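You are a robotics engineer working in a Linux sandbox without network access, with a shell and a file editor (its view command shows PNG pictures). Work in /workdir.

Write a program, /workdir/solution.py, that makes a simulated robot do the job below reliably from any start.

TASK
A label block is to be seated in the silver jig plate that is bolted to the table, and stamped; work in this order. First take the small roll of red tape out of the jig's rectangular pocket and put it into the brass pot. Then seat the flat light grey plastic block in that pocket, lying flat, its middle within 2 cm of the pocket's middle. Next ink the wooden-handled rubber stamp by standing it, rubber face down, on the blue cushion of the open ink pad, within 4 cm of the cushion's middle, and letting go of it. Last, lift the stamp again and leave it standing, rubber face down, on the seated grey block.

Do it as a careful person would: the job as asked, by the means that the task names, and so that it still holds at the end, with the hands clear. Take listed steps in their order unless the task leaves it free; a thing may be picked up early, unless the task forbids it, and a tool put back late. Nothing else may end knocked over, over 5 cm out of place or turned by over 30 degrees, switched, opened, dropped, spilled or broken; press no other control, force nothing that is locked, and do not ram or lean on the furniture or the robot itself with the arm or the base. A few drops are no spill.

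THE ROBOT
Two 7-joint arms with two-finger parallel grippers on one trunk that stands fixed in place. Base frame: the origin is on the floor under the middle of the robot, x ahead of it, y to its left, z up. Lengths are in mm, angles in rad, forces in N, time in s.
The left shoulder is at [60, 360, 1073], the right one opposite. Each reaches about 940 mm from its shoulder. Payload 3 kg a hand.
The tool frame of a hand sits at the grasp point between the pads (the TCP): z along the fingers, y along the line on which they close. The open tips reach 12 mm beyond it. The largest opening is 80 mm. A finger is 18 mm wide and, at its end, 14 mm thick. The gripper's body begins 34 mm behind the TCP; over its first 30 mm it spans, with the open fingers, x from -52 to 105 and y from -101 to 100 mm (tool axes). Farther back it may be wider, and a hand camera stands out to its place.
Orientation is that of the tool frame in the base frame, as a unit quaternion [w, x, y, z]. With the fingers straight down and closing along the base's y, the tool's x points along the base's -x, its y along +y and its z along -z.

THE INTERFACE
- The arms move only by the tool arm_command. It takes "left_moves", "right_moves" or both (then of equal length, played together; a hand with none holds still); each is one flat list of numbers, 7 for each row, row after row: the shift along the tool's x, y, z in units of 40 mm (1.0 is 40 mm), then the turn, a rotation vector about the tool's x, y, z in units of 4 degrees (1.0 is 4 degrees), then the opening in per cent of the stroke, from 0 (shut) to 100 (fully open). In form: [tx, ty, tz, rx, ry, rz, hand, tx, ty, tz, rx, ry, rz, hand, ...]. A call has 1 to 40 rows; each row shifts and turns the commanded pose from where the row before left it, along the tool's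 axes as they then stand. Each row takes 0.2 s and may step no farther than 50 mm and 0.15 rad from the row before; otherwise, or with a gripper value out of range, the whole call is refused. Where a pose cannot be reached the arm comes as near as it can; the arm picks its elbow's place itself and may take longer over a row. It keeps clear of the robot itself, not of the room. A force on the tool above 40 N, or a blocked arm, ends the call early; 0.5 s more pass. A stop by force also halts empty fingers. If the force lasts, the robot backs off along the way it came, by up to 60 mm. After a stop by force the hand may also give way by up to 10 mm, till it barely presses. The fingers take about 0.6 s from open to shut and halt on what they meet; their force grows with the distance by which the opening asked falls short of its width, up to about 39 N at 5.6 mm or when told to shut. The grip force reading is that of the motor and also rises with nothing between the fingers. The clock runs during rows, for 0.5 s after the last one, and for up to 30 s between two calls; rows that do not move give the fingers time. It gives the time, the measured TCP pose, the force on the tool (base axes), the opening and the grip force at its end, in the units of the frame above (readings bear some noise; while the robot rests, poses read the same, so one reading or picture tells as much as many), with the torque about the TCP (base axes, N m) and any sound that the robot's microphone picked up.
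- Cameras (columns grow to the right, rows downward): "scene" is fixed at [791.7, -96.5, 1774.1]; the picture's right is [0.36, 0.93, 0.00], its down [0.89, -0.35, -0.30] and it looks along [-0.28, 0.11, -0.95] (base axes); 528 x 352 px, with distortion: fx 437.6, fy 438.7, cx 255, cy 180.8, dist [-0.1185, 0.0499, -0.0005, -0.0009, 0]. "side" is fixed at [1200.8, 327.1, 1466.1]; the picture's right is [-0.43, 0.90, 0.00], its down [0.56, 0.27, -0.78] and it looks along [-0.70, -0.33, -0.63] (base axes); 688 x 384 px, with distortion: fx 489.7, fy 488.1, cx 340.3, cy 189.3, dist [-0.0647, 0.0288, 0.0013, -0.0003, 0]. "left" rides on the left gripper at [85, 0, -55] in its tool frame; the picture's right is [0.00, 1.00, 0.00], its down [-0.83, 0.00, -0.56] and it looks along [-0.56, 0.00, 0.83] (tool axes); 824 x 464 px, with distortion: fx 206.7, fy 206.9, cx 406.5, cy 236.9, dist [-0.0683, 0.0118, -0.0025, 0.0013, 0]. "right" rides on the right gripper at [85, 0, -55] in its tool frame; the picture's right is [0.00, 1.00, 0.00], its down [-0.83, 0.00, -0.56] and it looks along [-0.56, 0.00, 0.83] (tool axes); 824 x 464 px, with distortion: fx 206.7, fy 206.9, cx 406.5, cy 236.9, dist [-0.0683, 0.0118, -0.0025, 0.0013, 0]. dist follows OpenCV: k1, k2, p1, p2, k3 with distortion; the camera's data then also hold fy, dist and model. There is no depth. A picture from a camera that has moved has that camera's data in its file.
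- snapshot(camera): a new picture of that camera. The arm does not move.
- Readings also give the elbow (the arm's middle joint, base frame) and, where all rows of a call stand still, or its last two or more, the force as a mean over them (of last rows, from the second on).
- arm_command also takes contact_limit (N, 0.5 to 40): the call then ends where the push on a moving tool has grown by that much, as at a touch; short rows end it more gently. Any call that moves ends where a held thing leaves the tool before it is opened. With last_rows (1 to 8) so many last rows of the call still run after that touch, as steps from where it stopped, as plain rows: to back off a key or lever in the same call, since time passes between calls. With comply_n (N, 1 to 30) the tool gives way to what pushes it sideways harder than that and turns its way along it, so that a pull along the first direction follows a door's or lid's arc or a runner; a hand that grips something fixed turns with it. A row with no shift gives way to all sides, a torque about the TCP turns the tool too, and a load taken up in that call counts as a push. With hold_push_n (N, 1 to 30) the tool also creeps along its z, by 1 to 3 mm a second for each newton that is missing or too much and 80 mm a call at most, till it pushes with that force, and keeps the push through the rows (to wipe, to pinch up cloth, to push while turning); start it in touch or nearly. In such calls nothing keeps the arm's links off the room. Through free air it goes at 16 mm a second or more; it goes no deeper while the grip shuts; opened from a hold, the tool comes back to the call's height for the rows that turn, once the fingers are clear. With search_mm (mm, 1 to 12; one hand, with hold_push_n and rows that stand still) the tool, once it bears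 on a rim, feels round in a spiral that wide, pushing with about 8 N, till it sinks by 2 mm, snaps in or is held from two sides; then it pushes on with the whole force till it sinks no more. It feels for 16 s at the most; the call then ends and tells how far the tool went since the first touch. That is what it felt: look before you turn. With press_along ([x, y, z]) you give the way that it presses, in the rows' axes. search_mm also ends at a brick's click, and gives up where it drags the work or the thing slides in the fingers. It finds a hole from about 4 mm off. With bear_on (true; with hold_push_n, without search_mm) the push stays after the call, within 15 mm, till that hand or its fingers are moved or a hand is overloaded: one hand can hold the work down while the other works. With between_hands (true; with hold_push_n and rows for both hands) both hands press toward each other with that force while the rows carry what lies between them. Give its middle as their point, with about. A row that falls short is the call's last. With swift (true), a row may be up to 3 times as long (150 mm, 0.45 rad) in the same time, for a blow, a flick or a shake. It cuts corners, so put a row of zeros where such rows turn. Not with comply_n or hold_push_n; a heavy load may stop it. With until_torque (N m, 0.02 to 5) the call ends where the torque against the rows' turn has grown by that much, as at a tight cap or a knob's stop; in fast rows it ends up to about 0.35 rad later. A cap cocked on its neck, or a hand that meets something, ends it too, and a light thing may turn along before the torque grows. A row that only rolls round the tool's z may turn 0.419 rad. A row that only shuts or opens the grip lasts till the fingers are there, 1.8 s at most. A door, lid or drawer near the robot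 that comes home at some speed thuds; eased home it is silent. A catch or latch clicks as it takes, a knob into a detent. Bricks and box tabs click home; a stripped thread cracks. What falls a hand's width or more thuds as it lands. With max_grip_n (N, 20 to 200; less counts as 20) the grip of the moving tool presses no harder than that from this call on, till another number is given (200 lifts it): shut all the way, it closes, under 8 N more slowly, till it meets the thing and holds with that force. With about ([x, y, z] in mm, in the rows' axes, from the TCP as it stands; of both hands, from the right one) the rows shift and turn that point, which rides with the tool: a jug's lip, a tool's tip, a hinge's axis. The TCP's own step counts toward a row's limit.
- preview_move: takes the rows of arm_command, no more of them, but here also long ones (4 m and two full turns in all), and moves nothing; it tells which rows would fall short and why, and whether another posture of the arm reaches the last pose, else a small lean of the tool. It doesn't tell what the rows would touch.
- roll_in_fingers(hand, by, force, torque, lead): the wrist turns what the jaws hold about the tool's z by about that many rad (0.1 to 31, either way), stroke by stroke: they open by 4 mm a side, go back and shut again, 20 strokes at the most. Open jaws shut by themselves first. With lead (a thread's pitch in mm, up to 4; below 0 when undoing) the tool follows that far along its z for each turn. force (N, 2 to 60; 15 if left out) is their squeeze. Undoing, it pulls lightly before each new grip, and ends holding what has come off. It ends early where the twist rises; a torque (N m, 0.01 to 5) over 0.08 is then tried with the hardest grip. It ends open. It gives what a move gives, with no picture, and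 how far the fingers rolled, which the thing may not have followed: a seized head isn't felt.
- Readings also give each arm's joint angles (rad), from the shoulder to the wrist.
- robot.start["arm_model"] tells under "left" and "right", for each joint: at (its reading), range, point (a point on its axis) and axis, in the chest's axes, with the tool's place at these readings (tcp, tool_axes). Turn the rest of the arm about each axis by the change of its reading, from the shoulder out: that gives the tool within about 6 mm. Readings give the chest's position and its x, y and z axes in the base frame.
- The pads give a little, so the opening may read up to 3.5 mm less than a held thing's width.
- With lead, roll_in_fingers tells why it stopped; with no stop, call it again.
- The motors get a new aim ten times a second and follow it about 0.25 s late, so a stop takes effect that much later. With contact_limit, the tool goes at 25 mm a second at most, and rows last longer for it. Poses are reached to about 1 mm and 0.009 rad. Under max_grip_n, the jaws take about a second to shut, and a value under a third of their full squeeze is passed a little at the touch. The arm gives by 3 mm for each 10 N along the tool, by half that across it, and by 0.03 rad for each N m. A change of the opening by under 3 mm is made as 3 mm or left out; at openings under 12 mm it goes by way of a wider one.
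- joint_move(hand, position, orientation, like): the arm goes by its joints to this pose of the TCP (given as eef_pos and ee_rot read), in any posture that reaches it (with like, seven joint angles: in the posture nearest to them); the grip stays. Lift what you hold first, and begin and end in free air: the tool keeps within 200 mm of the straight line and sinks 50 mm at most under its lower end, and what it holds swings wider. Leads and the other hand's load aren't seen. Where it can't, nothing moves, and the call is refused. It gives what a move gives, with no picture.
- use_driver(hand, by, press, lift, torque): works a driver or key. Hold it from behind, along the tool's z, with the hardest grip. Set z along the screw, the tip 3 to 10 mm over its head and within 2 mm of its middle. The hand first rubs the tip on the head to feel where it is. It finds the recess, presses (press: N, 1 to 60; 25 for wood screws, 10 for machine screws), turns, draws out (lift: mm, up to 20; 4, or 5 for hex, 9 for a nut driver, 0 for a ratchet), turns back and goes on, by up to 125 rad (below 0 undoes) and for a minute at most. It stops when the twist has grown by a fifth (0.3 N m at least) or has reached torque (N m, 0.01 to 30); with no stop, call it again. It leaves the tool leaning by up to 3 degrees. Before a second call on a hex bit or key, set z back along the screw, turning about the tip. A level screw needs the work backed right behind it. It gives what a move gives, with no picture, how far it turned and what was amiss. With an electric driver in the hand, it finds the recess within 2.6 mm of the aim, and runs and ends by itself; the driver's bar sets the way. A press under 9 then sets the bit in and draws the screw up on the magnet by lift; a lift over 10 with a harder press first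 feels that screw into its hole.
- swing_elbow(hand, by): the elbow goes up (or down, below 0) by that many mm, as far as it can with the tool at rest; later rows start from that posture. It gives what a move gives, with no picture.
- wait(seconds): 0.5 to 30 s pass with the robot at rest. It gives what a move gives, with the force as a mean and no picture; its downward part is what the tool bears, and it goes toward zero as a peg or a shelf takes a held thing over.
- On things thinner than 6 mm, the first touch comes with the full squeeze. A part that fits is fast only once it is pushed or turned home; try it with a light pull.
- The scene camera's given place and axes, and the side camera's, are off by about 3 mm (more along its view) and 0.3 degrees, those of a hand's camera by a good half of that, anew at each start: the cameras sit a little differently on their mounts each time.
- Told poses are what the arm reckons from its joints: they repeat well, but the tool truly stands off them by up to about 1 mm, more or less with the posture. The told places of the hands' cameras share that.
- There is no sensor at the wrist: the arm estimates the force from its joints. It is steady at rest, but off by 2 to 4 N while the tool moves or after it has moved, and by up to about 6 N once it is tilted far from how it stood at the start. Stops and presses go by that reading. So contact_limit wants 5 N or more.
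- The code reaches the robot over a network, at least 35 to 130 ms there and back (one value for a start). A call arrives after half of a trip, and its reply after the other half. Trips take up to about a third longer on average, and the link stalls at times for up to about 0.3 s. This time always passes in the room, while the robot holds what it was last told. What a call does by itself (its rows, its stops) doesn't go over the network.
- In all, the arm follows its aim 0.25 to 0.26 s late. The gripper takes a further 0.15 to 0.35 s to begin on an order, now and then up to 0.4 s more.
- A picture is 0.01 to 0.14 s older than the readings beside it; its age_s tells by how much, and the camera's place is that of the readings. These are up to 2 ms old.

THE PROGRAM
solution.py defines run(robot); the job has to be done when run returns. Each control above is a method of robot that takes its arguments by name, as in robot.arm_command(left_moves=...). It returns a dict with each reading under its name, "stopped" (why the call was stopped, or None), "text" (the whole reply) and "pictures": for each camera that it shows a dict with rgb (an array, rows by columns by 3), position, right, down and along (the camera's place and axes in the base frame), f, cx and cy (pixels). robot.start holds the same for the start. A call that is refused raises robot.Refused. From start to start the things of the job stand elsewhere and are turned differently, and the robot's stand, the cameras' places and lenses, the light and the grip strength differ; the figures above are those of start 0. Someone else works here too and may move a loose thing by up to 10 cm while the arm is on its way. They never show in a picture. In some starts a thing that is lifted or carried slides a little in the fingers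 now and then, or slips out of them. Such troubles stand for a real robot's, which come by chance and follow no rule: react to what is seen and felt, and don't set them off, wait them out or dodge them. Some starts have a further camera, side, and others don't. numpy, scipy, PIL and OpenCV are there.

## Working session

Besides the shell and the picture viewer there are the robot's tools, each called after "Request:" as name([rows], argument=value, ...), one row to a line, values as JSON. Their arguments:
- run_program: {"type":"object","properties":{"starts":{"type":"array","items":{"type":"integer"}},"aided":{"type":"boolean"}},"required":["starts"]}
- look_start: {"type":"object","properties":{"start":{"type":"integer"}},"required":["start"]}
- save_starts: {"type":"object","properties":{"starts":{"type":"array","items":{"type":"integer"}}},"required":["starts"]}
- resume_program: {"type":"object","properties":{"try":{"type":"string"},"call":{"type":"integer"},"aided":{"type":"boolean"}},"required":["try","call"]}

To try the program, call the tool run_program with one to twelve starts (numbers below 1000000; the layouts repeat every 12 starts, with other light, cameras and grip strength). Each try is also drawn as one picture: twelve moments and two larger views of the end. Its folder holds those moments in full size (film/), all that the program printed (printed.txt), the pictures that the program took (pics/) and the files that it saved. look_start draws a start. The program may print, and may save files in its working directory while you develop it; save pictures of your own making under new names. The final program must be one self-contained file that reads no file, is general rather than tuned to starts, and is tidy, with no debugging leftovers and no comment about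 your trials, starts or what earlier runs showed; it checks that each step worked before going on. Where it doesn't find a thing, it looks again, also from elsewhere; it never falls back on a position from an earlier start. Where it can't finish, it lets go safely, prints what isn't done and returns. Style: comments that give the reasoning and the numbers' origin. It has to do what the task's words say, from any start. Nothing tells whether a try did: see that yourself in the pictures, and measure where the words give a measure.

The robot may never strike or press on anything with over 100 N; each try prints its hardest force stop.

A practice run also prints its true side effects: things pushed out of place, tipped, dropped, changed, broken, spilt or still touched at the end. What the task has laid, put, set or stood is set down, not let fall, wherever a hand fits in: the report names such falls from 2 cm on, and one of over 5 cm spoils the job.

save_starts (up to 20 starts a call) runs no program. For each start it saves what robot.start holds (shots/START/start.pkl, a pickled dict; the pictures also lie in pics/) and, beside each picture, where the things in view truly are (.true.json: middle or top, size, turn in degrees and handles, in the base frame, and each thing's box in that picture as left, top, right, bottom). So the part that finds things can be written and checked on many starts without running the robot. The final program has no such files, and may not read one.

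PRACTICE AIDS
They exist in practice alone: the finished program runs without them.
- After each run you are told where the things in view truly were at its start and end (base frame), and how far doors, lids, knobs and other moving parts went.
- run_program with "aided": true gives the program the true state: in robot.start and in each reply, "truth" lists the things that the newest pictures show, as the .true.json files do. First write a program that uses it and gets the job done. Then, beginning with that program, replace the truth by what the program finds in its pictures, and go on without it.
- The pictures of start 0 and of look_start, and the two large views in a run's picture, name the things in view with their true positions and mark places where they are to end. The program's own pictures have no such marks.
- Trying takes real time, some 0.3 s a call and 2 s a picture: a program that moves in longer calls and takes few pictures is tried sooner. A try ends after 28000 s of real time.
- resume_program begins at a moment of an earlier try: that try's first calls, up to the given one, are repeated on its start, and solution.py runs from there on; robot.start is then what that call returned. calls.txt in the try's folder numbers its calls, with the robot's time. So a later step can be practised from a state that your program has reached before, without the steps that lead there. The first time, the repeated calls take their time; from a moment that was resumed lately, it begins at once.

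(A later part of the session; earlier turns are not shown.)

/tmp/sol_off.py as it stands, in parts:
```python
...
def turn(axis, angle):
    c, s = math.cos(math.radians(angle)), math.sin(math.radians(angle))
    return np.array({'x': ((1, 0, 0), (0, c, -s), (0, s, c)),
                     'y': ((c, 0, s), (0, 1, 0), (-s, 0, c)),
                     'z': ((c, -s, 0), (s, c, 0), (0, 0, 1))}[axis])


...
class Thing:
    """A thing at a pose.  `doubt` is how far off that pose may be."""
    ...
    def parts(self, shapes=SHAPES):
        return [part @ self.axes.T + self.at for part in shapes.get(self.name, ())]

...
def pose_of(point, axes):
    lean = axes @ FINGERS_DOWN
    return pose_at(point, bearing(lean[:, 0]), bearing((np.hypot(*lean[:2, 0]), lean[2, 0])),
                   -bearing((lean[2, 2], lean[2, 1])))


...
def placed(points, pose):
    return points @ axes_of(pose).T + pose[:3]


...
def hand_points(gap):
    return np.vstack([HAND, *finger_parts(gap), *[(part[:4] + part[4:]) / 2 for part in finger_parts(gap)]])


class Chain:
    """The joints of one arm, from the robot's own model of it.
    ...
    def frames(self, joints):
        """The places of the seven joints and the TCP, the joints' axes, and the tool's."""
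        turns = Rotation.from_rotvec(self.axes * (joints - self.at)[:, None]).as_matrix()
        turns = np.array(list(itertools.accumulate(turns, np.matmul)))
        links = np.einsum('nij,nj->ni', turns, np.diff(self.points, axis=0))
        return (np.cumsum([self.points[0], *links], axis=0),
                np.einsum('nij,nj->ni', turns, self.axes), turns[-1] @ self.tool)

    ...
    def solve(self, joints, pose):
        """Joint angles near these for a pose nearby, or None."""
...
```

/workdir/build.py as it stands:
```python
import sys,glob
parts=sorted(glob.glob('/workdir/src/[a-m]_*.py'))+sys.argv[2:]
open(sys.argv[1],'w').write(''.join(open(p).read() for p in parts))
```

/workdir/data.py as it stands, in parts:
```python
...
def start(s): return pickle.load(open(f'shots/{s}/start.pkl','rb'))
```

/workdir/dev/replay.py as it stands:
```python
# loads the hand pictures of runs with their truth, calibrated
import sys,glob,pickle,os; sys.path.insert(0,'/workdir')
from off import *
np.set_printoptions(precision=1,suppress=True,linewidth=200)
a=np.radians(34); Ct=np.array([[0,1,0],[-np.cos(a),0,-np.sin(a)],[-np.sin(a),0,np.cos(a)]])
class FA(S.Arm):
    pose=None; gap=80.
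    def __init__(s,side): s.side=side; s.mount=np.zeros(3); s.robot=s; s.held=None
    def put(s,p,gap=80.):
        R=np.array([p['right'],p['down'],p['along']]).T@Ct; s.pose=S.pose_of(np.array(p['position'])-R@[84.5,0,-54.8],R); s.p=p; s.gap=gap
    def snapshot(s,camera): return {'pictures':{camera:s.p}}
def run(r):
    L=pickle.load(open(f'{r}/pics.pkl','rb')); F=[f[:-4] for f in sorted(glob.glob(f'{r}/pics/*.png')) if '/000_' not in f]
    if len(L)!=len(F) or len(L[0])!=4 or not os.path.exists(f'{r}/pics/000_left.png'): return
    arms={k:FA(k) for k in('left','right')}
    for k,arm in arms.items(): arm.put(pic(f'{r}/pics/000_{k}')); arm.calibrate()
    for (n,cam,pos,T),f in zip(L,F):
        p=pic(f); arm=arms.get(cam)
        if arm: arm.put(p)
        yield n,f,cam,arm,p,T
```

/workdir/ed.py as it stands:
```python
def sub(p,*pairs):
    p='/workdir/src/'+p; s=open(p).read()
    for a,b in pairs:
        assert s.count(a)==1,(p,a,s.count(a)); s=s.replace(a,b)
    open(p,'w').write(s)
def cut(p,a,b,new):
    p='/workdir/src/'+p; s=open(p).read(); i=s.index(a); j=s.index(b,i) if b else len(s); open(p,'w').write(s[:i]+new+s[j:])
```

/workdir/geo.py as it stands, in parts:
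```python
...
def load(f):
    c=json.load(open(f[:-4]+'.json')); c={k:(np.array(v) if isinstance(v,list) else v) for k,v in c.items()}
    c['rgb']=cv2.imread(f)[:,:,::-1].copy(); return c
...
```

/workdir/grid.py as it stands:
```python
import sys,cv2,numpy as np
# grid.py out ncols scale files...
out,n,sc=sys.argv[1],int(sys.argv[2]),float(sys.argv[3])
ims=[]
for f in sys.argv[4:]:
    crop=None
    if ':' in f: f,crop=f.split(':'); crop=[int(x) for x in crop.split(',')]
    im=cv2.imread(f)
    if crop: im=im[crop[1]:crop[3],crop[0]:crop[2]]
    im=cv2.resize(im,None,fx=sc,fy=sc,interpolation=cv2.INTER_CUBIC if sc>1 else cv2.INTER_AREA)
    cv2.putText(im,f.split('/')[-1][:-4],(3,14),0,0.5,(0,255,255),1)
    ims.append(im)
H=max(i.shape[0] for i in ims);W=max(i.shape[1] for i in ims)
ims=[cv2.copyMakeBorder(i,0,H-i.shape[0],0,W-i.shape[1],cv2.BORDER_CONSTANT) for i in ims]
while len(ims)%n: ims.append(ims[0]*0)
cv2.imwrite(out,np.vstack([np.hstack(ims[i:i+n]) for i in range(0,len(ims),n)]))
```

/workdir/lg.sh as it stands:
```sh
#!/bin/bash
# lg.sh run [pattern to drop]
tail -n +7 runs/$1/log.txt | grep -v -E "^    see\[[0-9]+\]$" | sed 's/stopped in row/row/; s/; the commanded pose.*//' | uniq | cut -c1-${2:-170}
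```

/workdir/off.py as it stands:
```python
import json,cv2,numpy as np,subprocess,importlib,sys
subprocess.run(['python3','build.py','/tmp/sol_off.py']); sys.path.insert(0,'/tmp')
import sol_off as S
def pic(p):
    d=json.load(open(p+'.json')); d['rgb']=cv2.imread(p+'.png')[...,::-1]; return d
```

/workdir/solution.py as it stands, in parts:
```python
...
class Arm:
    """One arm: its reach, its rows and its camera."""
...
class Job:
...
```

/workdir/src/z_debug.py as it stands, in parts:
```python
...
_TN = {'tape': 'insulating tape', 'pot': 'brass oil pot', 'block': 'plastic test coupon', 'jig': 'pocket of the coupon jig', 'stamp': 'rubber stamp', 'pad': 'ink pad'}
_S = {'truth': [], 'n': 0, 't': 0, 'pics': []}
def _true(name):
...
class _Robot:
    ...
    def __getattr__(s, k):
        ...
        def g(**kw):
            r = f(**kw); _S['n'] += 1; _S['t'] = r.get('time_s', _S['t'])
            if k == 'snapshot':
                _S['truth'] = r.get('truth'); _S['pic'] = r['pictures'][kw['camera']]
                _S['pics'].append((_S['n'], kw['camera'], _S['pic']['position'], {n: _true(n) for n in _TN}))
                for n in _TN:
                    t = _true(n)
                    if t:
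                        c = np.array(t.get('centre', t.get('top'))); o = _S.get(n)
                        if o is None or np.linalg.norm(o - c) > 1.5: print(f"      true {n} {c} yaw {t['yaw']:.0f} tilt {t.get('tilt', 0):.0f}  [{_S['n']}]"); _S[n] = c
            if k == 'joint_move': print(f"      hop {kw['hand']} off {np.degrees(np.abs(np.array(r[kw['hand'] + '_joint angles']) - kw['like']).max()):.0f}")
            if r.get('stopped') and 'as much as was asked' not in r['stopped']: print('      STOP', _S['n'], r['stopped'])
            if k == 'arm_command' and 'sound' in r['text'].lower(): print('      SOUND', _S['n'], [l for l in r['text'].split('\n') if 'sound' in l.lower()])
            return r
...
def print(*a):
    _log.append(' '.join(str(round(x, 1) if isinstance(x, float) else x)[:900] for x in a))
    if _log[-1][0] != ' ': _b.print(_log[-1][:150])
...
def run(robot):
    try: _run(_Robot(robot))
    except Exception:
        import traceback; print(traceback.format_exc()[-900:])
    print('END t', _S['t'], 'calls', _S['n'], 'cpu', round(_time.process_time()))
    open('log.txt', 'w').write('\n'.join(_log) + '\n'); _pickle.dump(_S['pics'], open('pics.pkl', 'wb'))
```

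```bash
cd /workdir; ./lg.sh 022_start19 | head -n -41 | tail -n +32; ./lg.sh 022_start20 | tail -13; python3 - <<'E'
import sys; sys.path.insert(0,'dev')
from replay import *
for r,ns in(('022_start20',(152,153,162)),('022_start19',range(60,125))):
  for n,f,cam,arm,p,T in run('runs/'+r):
    if n in ns: print(n,f,T['stamp'] and (T['stamp']['centre'],T['stamp']['tilt']))
E
```

```text
    rub dz 0.3 by [-24.2  69.3   0.5]
      true block [617. -46. 786.] yaw -90 tilt 0  [68]
    see[68] | block e[0.2 0.8] 0.2d ±6
  > scoop [68] t=117 right -1
      hop right off 2
  > lay [79] t=139 right [ 710.7 -299.2  852.6   90.     0.    36. ]
    touch [82] short by [-0.3  1.   6.6]
  > settle_block [89] t=154
      true block [ 712. -300.  796.] yaw -90 tilt 0  [92]
      true stamp [781. -75. 796.] yaw -109 tilt 89  [92]
    on jig [ 0.1 -3. ] 1.5 err [1.3 0.9]
  > press [92] t=157 [ 710.3 -299.2  790. ] 90.0
    touch [99] short by [ 0.  -0.1  5.7]
  > transfer [100] t=169 stamp pad
      hop right off 0
    see[105] | stamp e[1.3 1.6] 0.9d ±5 LYING
    see[108] MISSING ['stamp']
    see[109] MISSING ['stamp']
    see[111] | stamp e[-22.5 104. ] -58.6d ±5 LYING
A setback: no hand can take the stamp on.
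  > survey [113] t=192
    see[116] | stamp e[-1.7  2.8] 0.3d ±11 LYING
  > transfer [116] t=199 stamp pad
      hop right off 2
    see[163] | stamp e[-3.8  0.5] 3.7d ±13
      hop right off 1
    see[168] | stamp e[ 0.4 -1.3] -3.4d ±6
  > pick [169] t=269 right [ 658.4 -250.3  862.    -0.     0.     0. ]
  > set_down [173] t=277 right
      true stamp [ 660. -250.  866.] yaw 93 tilt 0  [176]
    hold stamp  err [-0.1  0.  -0.9] tilt 0 true 0
    touch [178] short by [ 0.5 -0.3  4.6]
      true stamp [ 660. -250.  841.] yaw 93 tilt 0  [181]
    see[181] | stamp e[ 1.1 -0.7] -4.8d ±6
  > survey [183] t=288
All done.
END t 293.4 calls 186 cpu 42
152 runs/022_start20/pics/181_left ([658.0, -249.0, 841.0], 0)
153 runs/022_start20/pics/182_scene ([658.0, -249.0, 841.0], 0)
162 runs/022_start20/pics/192_right ([658.0, -249.0, 841.0], 0)
68 runs/022_start19/pics/085_right ([735.0, -59.0, 819.0], 0)
92 runs/022_start19/pics/114_right ([781.0, -75.0, 796.0], 89)
95 runs/022_start19/pics/117_right ([781.0, -75.0, 796.0], 89)
105 runs/022_start19/pics/129_right ([781.0, -75.0, 796.0], 89)
108 runs/022_start19/pics/133_right ([781.0, -75.0, 796.0], 89)
109 runs/022_start19/pics/134_scene ([781.0, -75.0, 796.0], 89)
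111 runs/022_start19/pics/136_right ([781.0, -75.0, 796.0], 89)
116 runs/022_start19/pics/142_scene ([781.0, -75.0, 796.0], 89)
121 runs/022_start19/pics/148_right ([781.0, -75.0, 796.0], 89)
122 runs/022_start19/pics/149_scene ([781.0, -75.0, 796.0], 89)
124 runs/022_start19/pics/151_right ([781.0, -75.0, 796.0], 89)
```

```bash
cd /workdir; R=runs/022_start19/pics; Q=runs/022_start20/pics; python3 grid.py /tmp/a.png 3 0.75 $R/085_right.png $R/129_right.png $R/133_right.png $R/134_scene.png $R/136_right.png $R/148_right.png $Q/181_left.png $Q/182_scene.png $Q/192_right.png; sed -n 66,92p runs/022_start19/calls.txt | tr '\n' ';'
```

```text
66 114.0 s preview_move;67 117.0 s arm_command;68 117.1 s snapshot;69 120.9 s arm_command;70 124.1 s arm_command;71 127.4 s joint_move;72 127.6 s preview_move;73 130.6 s arm_command;74 130.7 s preview_move;75 132.1 s arm_command;76 134.5 s arm_command;77 136.5 s arm_command;78 137.7 s arm_command;79 139.1 s arm_command;80 139.2 s preview_move;81 143.1 s arm_command;82 145.2 s arm_command;83 146.4 s arm_command;84 147.6 s arm_command;85 149.0 s arm_command;86 150.2 s arm_command;87 151.2 s arm_command;88 152.8 s arm_command;89 154.2 s arm_command;90 154.4 s preview_move;91 156.7 s arm_command;92 156.8 s snapshot;
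```

View /tmp/a.png

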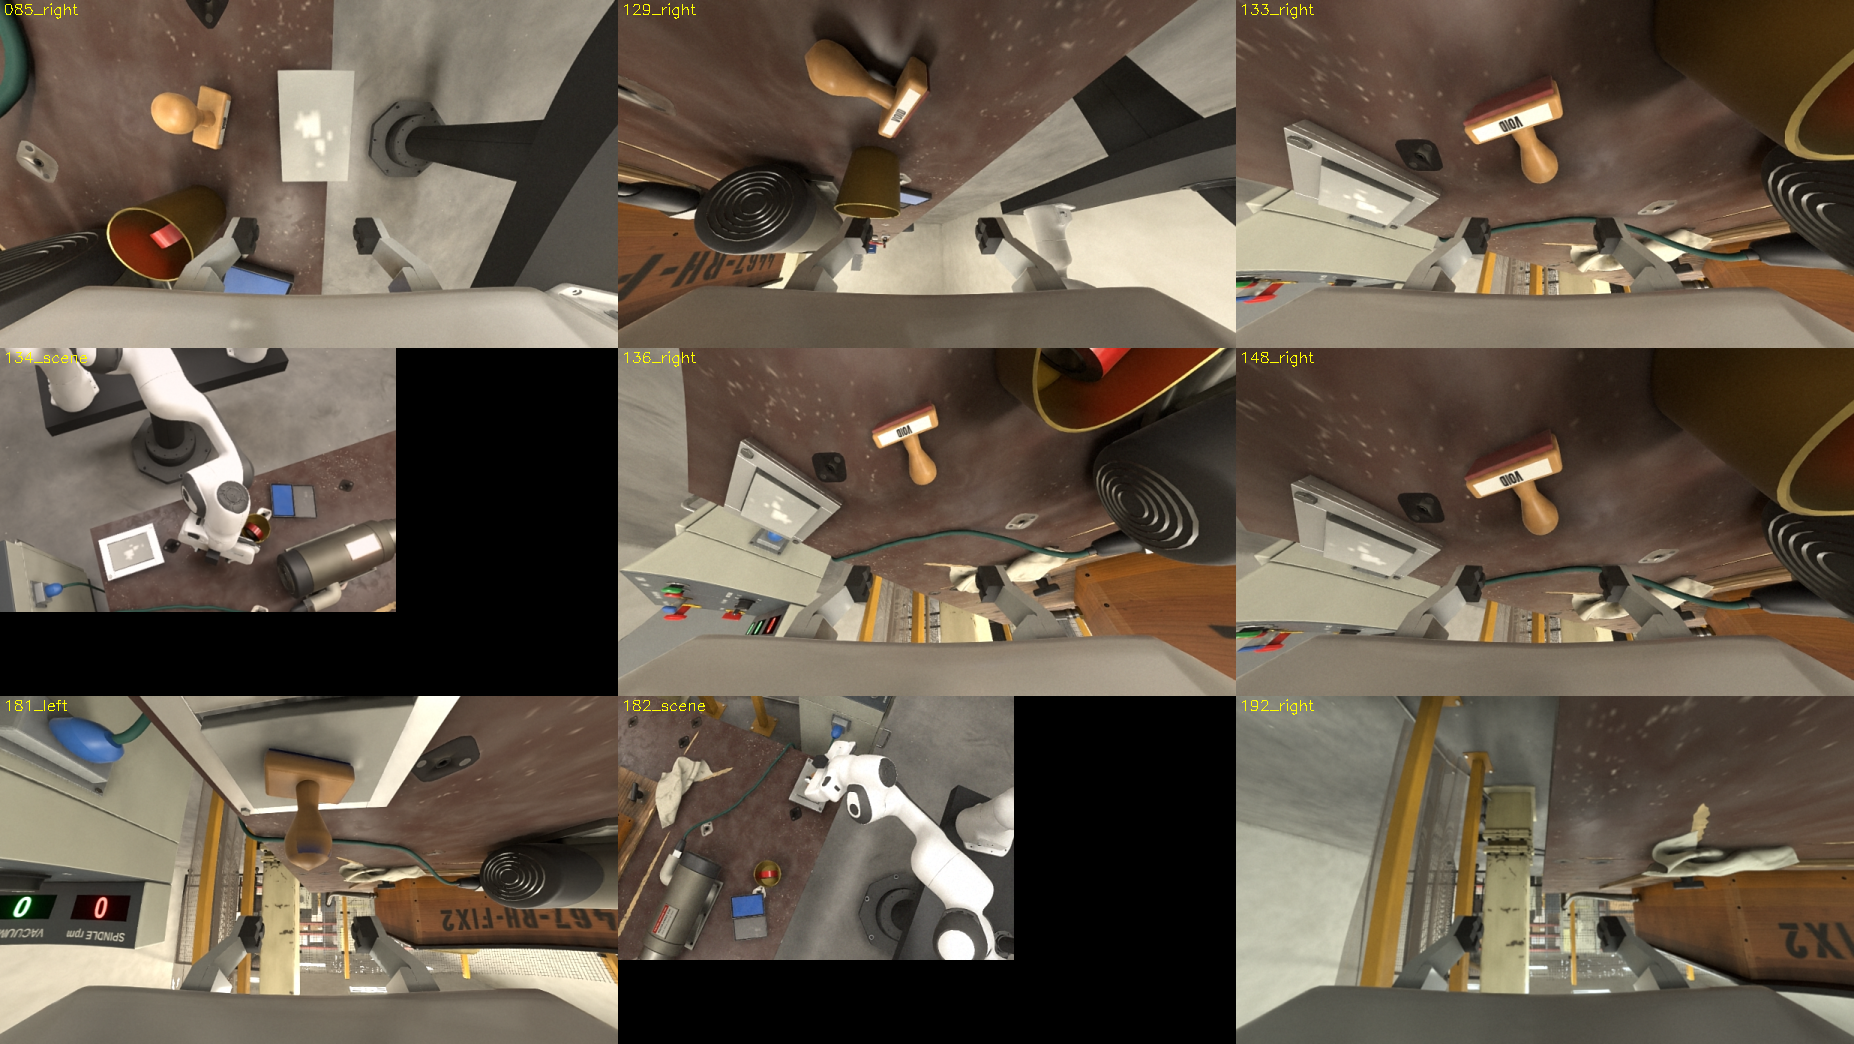

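```bash
cd /workdir; ls runs/022_start19/film; ./lg.sh 022_start19 | sed -n 1,33p | grep -E "true|>|touch"; python3 grid.py /tmp/a.png 3 1 $(ls runs/022_start19/film/* | sed -n 4,6p)
```

```text
00_0s.png
01_13s.png
02_41s.png
03_64s.png
04_91s.png
05_117s.png
06_145s.png
07_186s.png
08_211s.png
09_237s.png
10_297s.png
11_340s.png
  > survey [12] t=13
  > transfer [13] t=13 tape pot
  > pick [22] t=40 right [ 709.6 -318.1  811.4  150.    30.     0. ]
  > set_down [26] t=48 right
      true tape [ 825. -201.  838.] yaw -123 tilt 90  [29]
    hold tape  err [ 0.3 -0.  -2. ] tilt 90 true 90
    touch [31] short by [ 0.5 -0.1  7.7]
      true tape [ 828. -196.  811.] yaw -120 tilt 90  [34]
      true stamp [735. -59. 819.] yaw -109 tilt 0  [34]
  > transfer [34] t=58 tape pot
  > pick [38] t=65 right [ 824.6 -201.4  836.1   60.1   15.     0. ]
  > set_down [42] t=72 right
      true tape [772.  61. 906.] yaw -152 tilt 90  [45]
    hold tape  err [1.2 1.  0.8] tilt 90 true 90
    touch [47] short by [0.5 0.7 7.7]
      true tape [776.  59. 815.] yaw -152 tilt 90  [50]
      true pot [775.  58. 820.] yaw 48 tilt 0  [50]
  > press [56] t=96 [613.2 -44.3 780. ] 90.0
    touch [63] short by [-0.4  0.1  5.3]
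      true block [617. -46. 786.] yaw -90 tilt 0  [68]
```

View /tmp/a.png

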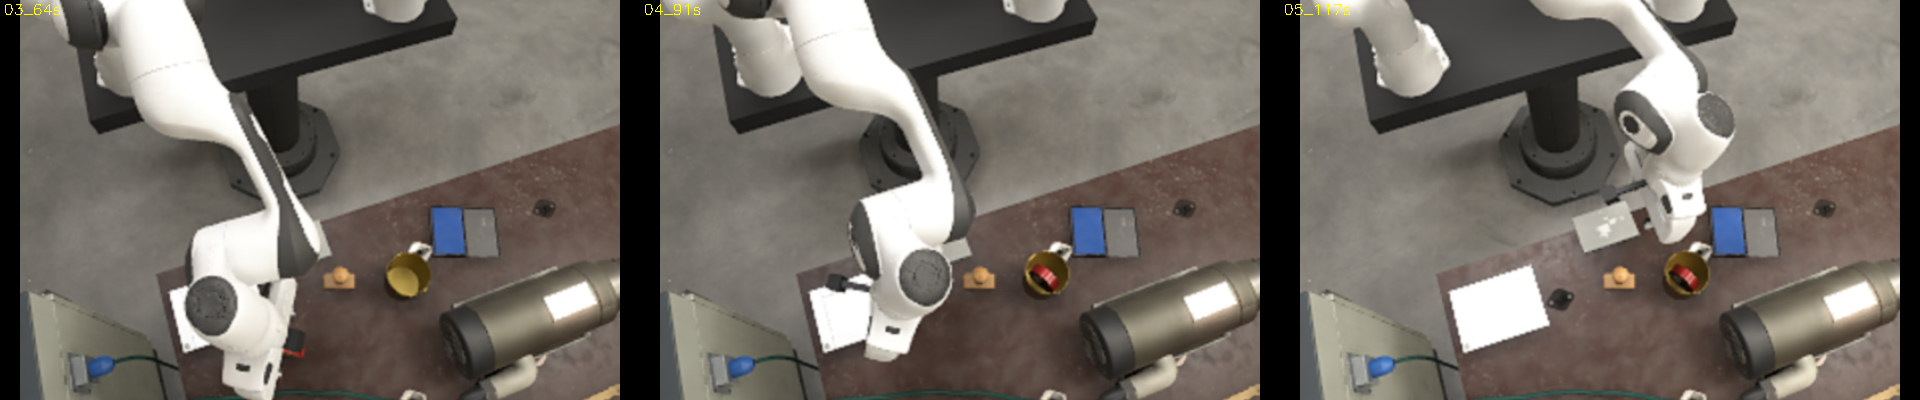

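```bash
cd /workdir; python3 - <<'E'
from ed import sub
sub('z_debug.py',
("""            if k == 'snapshot':
""","""            _S['calls'].append((_S['n'], k, kw, {q: v for q, v in r.items() if q.startswith(('left_', 'right_')) or q == 'stopped'}))
            if k == 'snapshot':
"""),
("'pics': []}","'pics': [], 'calls': []}"),
("_pickle.dump(_S['pics'], open('pics.pkl', 'wb'))","_pickle.dump(_S['pics'], open('pics.pkl', 'wb')); _pickle.dump(_S['calls'], open('calls.pkl', 'wb'))"))
E
cat > dev/x_watch.py <<'E'
# a side picture after every move, to see which one disturbs the stamp; ends after the lay
_send = Arm.send
def _s(self, rows, **o):
    r = _send(self, rows, **o); n = _S['n']
    if 24 < n and len(rows) > 1:
        self.robot.snapshot(camera='side' if 'side' in self.robot.start['pictures'] else 'scene')
    return r
Arm.send = _s
def _stop(self): raise SystemError
Job.settle_block = _stop
E
python3 build.py solution.py src/z_debug.py dev/x_watch.py
```

```text
(no output)
```

Request:
run_program(starts=[19], aided=true)

```text
start 19: the program ran to its end; ended at 154 s after 120 calls; force stops 0; side effects: stamp tipped; picture: runs/023_start19/film.png
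truly, at the start (base frame, mm): insulating tape middle [708.0, -319.0, 799.0], turned 152.0 degrees; brass oil pot middle [778.0, 60.0, 820.0], turned 51.0 degrees; plastic test coupon middle [639.0, -114.0, 786.0], turned -90.0 degrees; pocket of the coupon jig top [710.0, -300.0, 790.0], turned -90.0 degrees; rubber stamp middle [737.0, -61.0, 819.0], turned -109.0 degrees; ink pad top [709.0, 192.0, 794.0], turned -20.0 degrees; ink pad middle [721.0, 226.0, 788.0], turned -20.0 degrees; spindle tool middle [949.0, 273.0, 849.0], turned 43.0 degrees
truly, at the end (base frame, mm): insulating tape middle [773.0, 59.0, 815.0], turned -151.0 degrees; brass oil pot middle [774.0, 59.0, 820.0], turned 48.0 degrees; plastic test coupon middle [712.0, -300.0, 796.0], turned -90.0 degrees; pocket of the coupon jig top [710.0, -300.0, 790.0], turned -90.0 degrees; rubber stamp middle [779.0, -75.0, 796.0], turned -109.0 degrees; ink pad top [709.0, 192.0, 794.0], turned -20.0 degrees; spindle cord middle [841.0, -367.0, 607.0]; spindle plug middle [730.0, -584.0, 700.0], turned 180.0 degrees; green start button middle [640.0, -685.0, 873.0], slid to -0.0 (shut 0.0, open 5.0); speed dial middle [770.0, -720.0, 874.0], turned to 90.0 degrees (shut 0.0, open 270.0)
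truly, parts that move: green start button slides from 0 (shut) to 5 (open) mm: -0 at the start, -0 to -0 on the way, -0 at the end; red stop button slides from 0 (shut) to 5 (open) mm: -0 at the start, -0 to -0 on the way, -0 at the end; speed dial turns from 0 (shut) to 270 (open) degrees: 90 at the start, 90 to 90 on the way, 90 at the end
Traceback (most recent call last):
  File "solution.py", line 1876, in run
    try: _run(_Robot(robot))
         ~~~~^^^^^^^^^^^^^^^
  File "solution.
END t 154.3 calls 120 cpu 21
```

```bash
cd /workdir; grep -E "true stamp|>" runs/023_start19/log.txt; cat > dev/clear.py <<'E'
# distance of hand points / arm balls to the true stamp along recorded calls
import sys,pickle; sys.path.insert(0,'/workdir')
from off import *; import data
from scipy.spatial.transform import Rotation as R
np.set_printoptions(precision=0,suppress=True,linewidth=200)
def poses(run,layout):
    C=pickle.load(open(f'runs/{run}/calls.pkl','rb')); st=data.start(layout); last=st
    ch={k:S.Chain(st,k) for k in('left','right')}
    for n,k,kw,r in C:
        if k=='arm_command':
            side='left' if 'left_moves' in kw else 'right'; w,x,y,z=last[side+'_ee_rot']; T=R.from_quat([x,y,z,w]).as_matrix(); p=np.array(last[side+'_eef_pos']); q=np.array(last[side+'_joint angles'])
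            for i,row in enumerate(np.reshape(kw[side+'_moves'],(-1,7))):
                p=p+T@row[:3]*40; T=T@R.from_rotvec(row[3:6]*4,degrees=True).as_matrix(); q2=ch[side].solve(q,S.pose_of(p,T)); q=q if q2 is None else q2
                yield n,i,side,S.pose_of(p,T),q,ch[side],r
        if 'left_eef_pos' in r: last=r
if __name__=='__main__':
    run,layout=sys.argv[1],int(sys.argv[2]); at=np.array([float(v) for v in sys.argv[3].split(',')]+[780+60.]); lo,hi=map(int,sys.argv[4].split(','))
    blk=S.Thing('block',(0,6,12-19+40),S.turn('x',90)).parts()[0]
    for n,i,side,pose,q,ch,r in poses(run,layout):
        if lo<=n<=hi:
            H=S.placed(S.hand_points(12),pose); d=np.linalg.norm(H-at,axis=1); B=S.placed(blk,pose); 
            P,A,T=ch.frames(q)
            print(n,i,pose,'hand',round(d.min()-16),S.hand_points(12)[d.argmin()],'block',B[np.linalg.norm(B-at,axis=1).argmin()],'wrist',np.linalg.norm(P[[4,6]]-at,axis=1)-16)
E

```

```text
      true stamp [737. -61. 819.] yaw -109 tilt 0  [1]
  > survey [12] t=13
  > transfer [13] t=13 tape pot
  > pick [22] t=38 right [ 709.7 -318.   811.4  150.    30.     0. ]
  > set_down [27] t=46 right
  > transfer [38] t=56 tape pot
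  > pick [43] t=63 right [ 824.8 -199.3  836.1   60.4   15.     0. ]
  > set_down [49] t=71 right
  > press [68] t=96 [613.3 -44.  780. ] 90.0
  > scoop [85] t=116 right -1
  > lay [102] t=138 right [ 710.9 -299.6  852.6   90.1    0.    36. ]
      true stamp [779. -75. 796.] yaw -109 tilt 89  [105]
```

```bash
cd /workdir; python3 dev/clear.py 023_start19 7 737,-61 96,104; sed -n 96,106p runs/023_start19/calls.txt | tr '\n' ';'; ls runs/023_start19/pics/*.png | tail -14 | tr '\n' ' '
```

```text
96 0 [565. -44. 803.  90.   0.  65.] hand 139 [  9. -20.  12.] block [ 634. -104.  777.] wrist [334. 247.]
96 1 [568. -44. 801.  90.   0.  65.] hand 136 [  9. -20.  12.] block [ 637. -104.  775.] wrist [330. 244.]
96 2 [572. -44. 799.  90.   0.  65.] hand 133 [  9. -20.  12.] block [ 641. -104.  774.] wrist [327. 240.]
96 3 [575. -44. 798.  90.   0.  65.] hand 130 [  9. -20.  12.] block [ 644. -104.  772.] wrist [323. 237.]
96 4 [579. -44. 796.  90.   0.  65.] hand 127 [  9. -20.  12.] block [ 648. -104.  770.] wrist [319. 233.]
96 5 [582. -44. 794.  90.   0.  65.] hand 124 [  9. -20.  12.] block [ 651. -104.  769.] wrist [316. 230.]
96 6 [586. -44. 793.  90.   0.  65.] hand 121 [  9. -20.  12.] block [ 654. -104.  767.] wrist [312. 227.]
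96 7 [589. -44. 791.  90.   0.  65.] hand 118 [  9. -20.  12.] block [ 658. -104.  765.] wrist [308. 223.]
96 8 [592. -44. 789.  90.  -0.  65.] hand 115 [  9. -20.  12.] block [ 661. -104.  764.] wrist [304. 220.]
98 0 [591. -44. 793.  90.  -0.  65.] hand 115 [  9. -20.  12.] block [ 660. -104.  768.] wrist [307. 221.]
98 1 [592. -44. 797.  90.  -0.  65.] hand 114 [  9. -20.  12.] block [ 660. -104.  772.] wrist [308. 221.]
98 2 [592. -44. 801.  90.  -0.  65.] hand 113 [  9. -20.  12.] block [ 660. -104.  775.] wrist [309. 221.]
98 3 [592. -44. 805.  90.  -0.  65.] hand 112 [  9. -20.  12.] block [ 661. -104.  779.] wrist [310. 221.]
98 4 [592. -44. 808.  90.  -0.  65.] hand 111 [  9. -20.  12.] block [ 661. -104.  783.] wrist [312. 221.]
98 5 [592. -44. 812.  90.  -0.  65.] hand 111 [  9. -20.  12.] block [ 661. -104.  787.] wrist [313. 221.]
98 6 [592. -44. 816.  90.  -0.  65.] hand 110 [  9. -20.  12.] block [ 661. -104.  791.] wrist [314. 221.]
100 0 [593. -44. 816.  90.   0.  65.] hand 110 [  9. -20.  12.] block [ 661. -104.  790.] wrist [314. 220.]
101 0 [600. -44. 822.  90.   0.  65.] hand 102 [  9. -20.  12.] block [ 669. -103.  797.] wrist [309. 213.]
101 1 [607. -44. 829.  90.   0.  65.] hand 94 [  9. -20.  12.] block [ 676. -104.  803.] wrist [306. 207.]
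101 2 [615. -44. 835.  90.   0.  65.] hand 87 [  9. -20.  12.] block [ 684. -104.  810.] wrist [302. 201.]
101 3 [622. -44. 841.  90.  -0.  65.] hand 81 [  9. -20.  12.] block [ 691. -104.  816.] wrist [299. 195.]
104 0 [622. -44. 841.  90.  -0.  65.] hand 81 [  9. -20.  12.] block [ 691. -104.  816.] wrist [299. 195.]
104 1 [642. -58. 852.  90.  -0.  63.] hand 64 [  9. -20.  12.] block [ 710. -118.  824.] wrist [289. 178.]
104 2 [662. -71. 863.  90.  -0.  61.] hand 49 [ -9. -20.  12.] block [728. -11. 833.] wrist [281. 162.]
104 3 [681. -85. 867.  90.  -0.  59.] hand 36 [-9. -6. 12.] block [747. -25. 835.] wrist [272. 148.]
104 4 [701. -98. 872.  90.  -0.  57.] hand 29 [-9.  6. 12.] block [759. -38. 827.] wrist [267. 136.]
104 5 [ 721. -112.  872.   90.   -0.   55.] hand 30 [-9. 20. 12.] block [712. -52. 872.] wrist [261. 126.]
104 6 [ 741. -125.  873.   90.   -0.   53.] hand 40 [-9. 20. 12.] block [732. -65. 872.] wrist [258. 120.]
104 7 [ 761. -139.  874.   90.   -0.   51.] hand 40 [-53.  30. -46.] block [752. -79. 873.] wrist [258. 119.]
104 8 [ 754. -162.  874.   90.   -0.   48.] hand 58 [-53.  30. -46.] block [ 744. -102.  874.] wrist [276. 138.]
104 9 [ 747. -185.  875.   90.   -0.   46.] hand 79 [-53.  30. -46.] block [ 737. -125.  875.] wrist [295. 158.]
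104 10 [ 739. -208.  875.   90.   -0.   44.] hand 101 [-53.  30. -46.] block [ 730. -148.  876.] wrist [315. 178.]
104 11 [ 732. -231.  876.   90.   -0.   42.] hand 124 [-53.  30. -46.] block [ 723. -171.  877.] wrist [335. 199.]
104 12 [ 725. -254.  876.   90.   -0.   40.] hand 146 [-53.   0. -46.] block [ 768. -194.  817.] wrist [355. 220.]
104 13 [ 718. -277.  877.   90.   -0.   38.] hand 169 [-53.   0. -46.] block [ 758. -217.  816.] wrist [376. 242.]
104 14 [ 711. -300.  878.   90.   -0.   36.] hand 191 [-53.   0. -46.] block [ 749. -239.  815.] wrist [397. 264.]
104 15 [ 711. -300.  878.   90.   -0.   36.] hand 191 [-53.   0. -46.] block [ 749. -239.  815.] wrist [397. 264.]
96 133.7 s arm_command;97 133.8 s snapshot;98 135.8 s arm_command;99 135.9 s snapshot;100 137.1 s arm_command;101 138.5 s arm_command;102 138.6 s snapshot;103 138.8 s preview_move;104 142.6 s arm_command;105 142.7 s snapshot;106 144.9 s arm_command;runs/023_start19/pics/105_side.png runs/023_start19/pics/110_side.png runs/023_start19/pics/113_side.png runs/023_start19/pics/116_side.png runs/023_start19/pics/118_side.png runs/023_start19/pics/121_side.png runs/023_start19/pics/125_side.png runs/023_start19/pics/127_side.png runs/023_start19/pics/130_side.png runs/023_start19/pics/132_side.png runs/023_start19/pics/134_side.png runs/023_start19/pics/137_side.png runs/023_start19/pics/139_side.png runs/023_start19/pics/141_side.png 
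```

```bash
cd /workdir; python3 dev/clear.py 023_start19 7 737,-61 28,37 | cut -c1-70,96-200 | awk '{ if (NR%2==1) print }'; python3 - <<'E'
import pickle
for n,c,p,T in pickle.load(open('/workdir/runs/023_start19/pics.pkl','rb')):
    if 24<n<42: print(n,c,T['stamp'] and T['stamp']['centre'],end='; ')
E
ls runs/023_start19/pics/*.png | sed -n 14,22p | tr '\n' ' '
```

```text
29 0 [ 710. -318.  835.  150.   30.   -0.] hand 156 [ -28. -101.  -36..] wrist [358. 278.]
29 2 [ 725. -301.  841.  150.   17.   -0.] hand 136 [ -28. -101.  -36..] wrist [335. 256.]
29 4 [ 740. -283.  846.  150.    4.   -0.] hand 117 [ -28. -101.  -36..] wrist [312. 233.]
29 6 [ 755. -265.  849.  150.   -8.   -0.] hand 99 [ -28. -101.  -36.]] wrist [288. 208.]
29 8 [ 770. -247.  850.  150.  -21.   -0.] hand 83 [ -28. -101.  -36.]] wrist [266. 181.]
29 10 [ 785. -230.  850.  150.  -34.   -0.] hand 68 [ -28. -101.  -66..] wrist [245. 152.]
29 12 [ 800. -212.  845.  150.  -47.   -0.] hand 53 [ -28. -101.  -66..] wrist [218. 119.]
29 14 [ 815. -194.  839.  150.  -60.   -0.] hand 36 [ -39.  -39. -140..] wrist [187.  86.]
32 0 [ 815. -194.  839.  150.  -60.   -0.] hand 36 [ -39.  -39. -140.]] wrist [186.  86.]
33 1 [ 815. -195.  831.  150.  -60.    0.] hand 31 [ -39.  -39. -140.]] wrist [182.  83.]
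33 3 [ 815. -194.  824.  150.  -60.    0.] hand 25 [ -28.  -48. -140.]] wrist [178.  80.]
33 5 [ 815. -194.  816.  150.  -60.    0.] hand 20 [ -28.  -48. -140.]] wrist [175.  78.]
33 7 [ 815. -194.  808.  150.  -60.    0.] hand 16 [ -28.  -48. -140.]] wrist [171.  76.]
36 0 [ 815. -194.  832.  150.  -60.    0.] hand 32 [ -39.  -39. -140.]] wrist [183.  83.]
36 2 [ 815. -194.  862.  150.  -60.    0.] hand 48 [-53. -30. -76.] blrist [199.  99.]
27 side [737.0, -61.0, 819.0]; 30 side [737.0, -61.0, 819.0]; 31 right [737.0, -61.0, 819.0]; 34 side [736.0, -60.0, 819.0]; 37 side [736.0, -60.0, 819.0]; 38 right [736.0, -60.0, 819.0]; 41 side [736.0, -60.0, 819.0]; runs/023_start19/pics/033_side.png runs/023_start19/pics/037_side.png runs/023_start19/pics/038_right.png runs/023_start19/pics/041_side.png runs/023_start19/pics/045_side.png runs/023_start19/pics/046_right.png runs/023_start19/pics/050_side.png runs/023_start19/pics/051_right.png runs/023_start19/pics/056_side.png 
```

```bash
cd /workdir; cat > /tmp/ov.py <<'E'
import sys; sys.path.insert(0,'/workdir'); sys.path.insert(0,'/workdir/dev')
from clear import *
run='023_start19'; out=[]
for n0,f in((33,'045_side'),(29,'037_side')):
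    L=[x for x in poses(run,7) if x[0]==n0][-1]; r=L[-1]; w,x,y,z=r['right_ee_rot']; pose=S.pose_of(r['right_eef_pos'],R.from_quat([x,y,z,w]).as_matrix())
    p=pic(f'runs/{run}/pics/{f}'); K=np.array([[p['f'],0,p['cx']],[0,p['fy'],p['cy']],[0,0,1]]); A=np.array([p['right'],p['down'],p['along']])
    def pr(P): return cv2.projectPoints((P-p['position'])@A.T,np.zeros(3),np.zeros(3),K,np.array(p['dist']))[0][:,0]
    im=cv2.resize(p['rgb'][...,::-1].copy(),None,fx=5,fy=5,interpolation=cv2.INTER_CUBIC); u=pr(S.placed(S.HAND,pose))*5+2
    raw=im.copy()
    for q in u: cv2.circle(im,tuple(int(v) for v in q),2,(0,0,255),-1)
    c=u.mean(0).astype(int); sl=np.s_[max(c[1]-400,0):c[1]+400,max(c[0]-400,0):c[0]+400]; out=[raw[sl],im[sl]]; break
cv2.imwrite('/tmp/a.png',np.hstack(out))
E
python3 /tmp/ov.py
```

```text
(no output)
```

View /tmp/a.png

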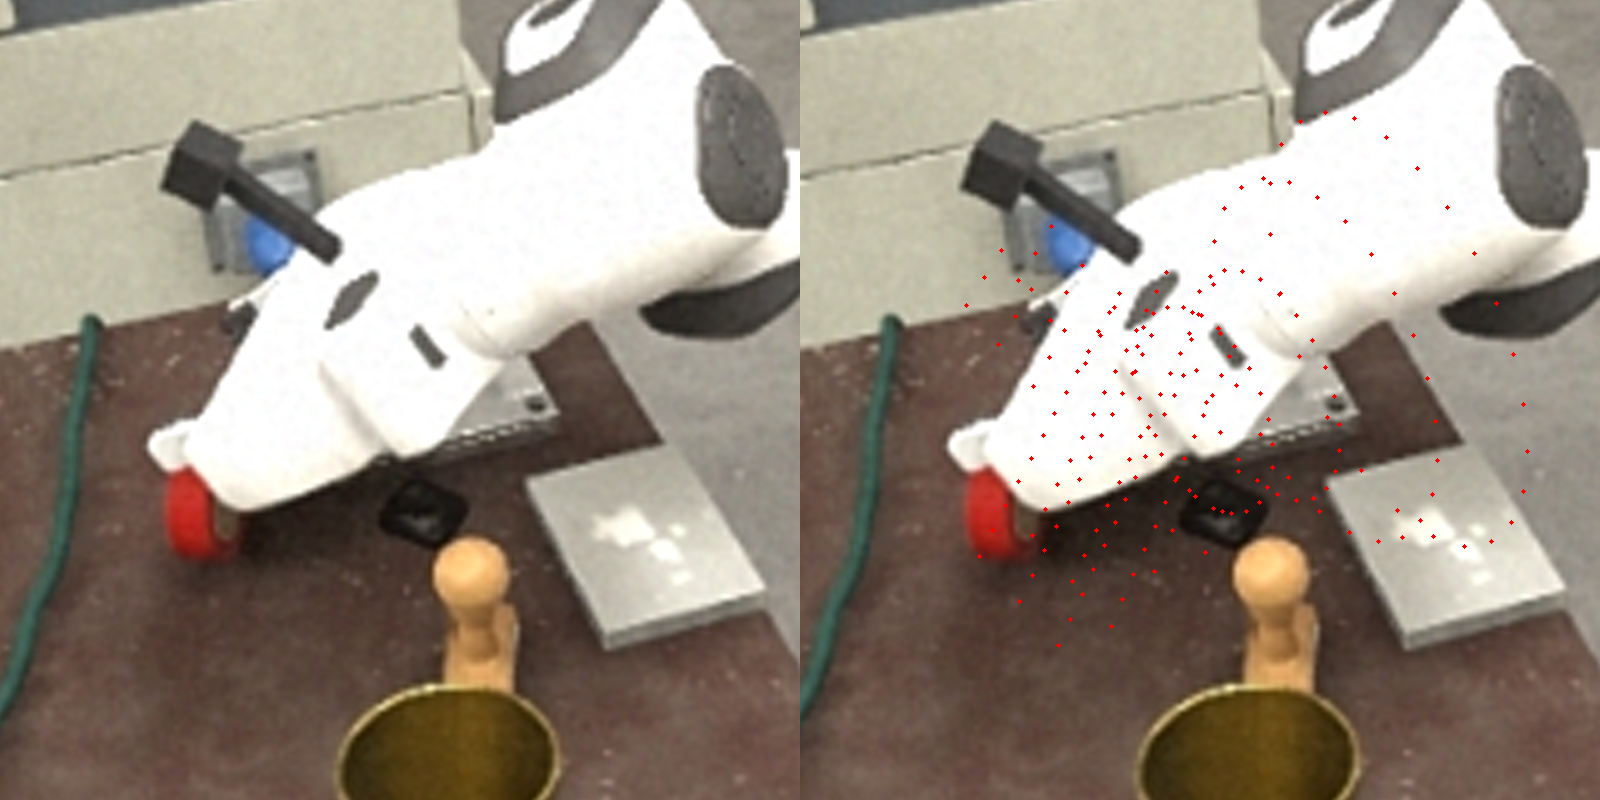

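```bash
cd /workdir; sed -i "s/((33,'045_side'),(29,'037_side'))/((33,'041_side'),)/; s/S.placed(S.HAND,pose))\*5+2/S.placed(S.HAND,pose))*5+2; v=pr(S.placed(S.lattice((-28,28),(-90,-50),(-104,-158)),pose))*5+2/; s/^    c=u.mean/    [cv2.circle(im,tuple(int(w) for w in q),5,(255,0,0),-1) for q in v]\n    c=u.mean/" /tmp/ov.py; python3 /tmp/ov.py
```

```text
(no output)
```

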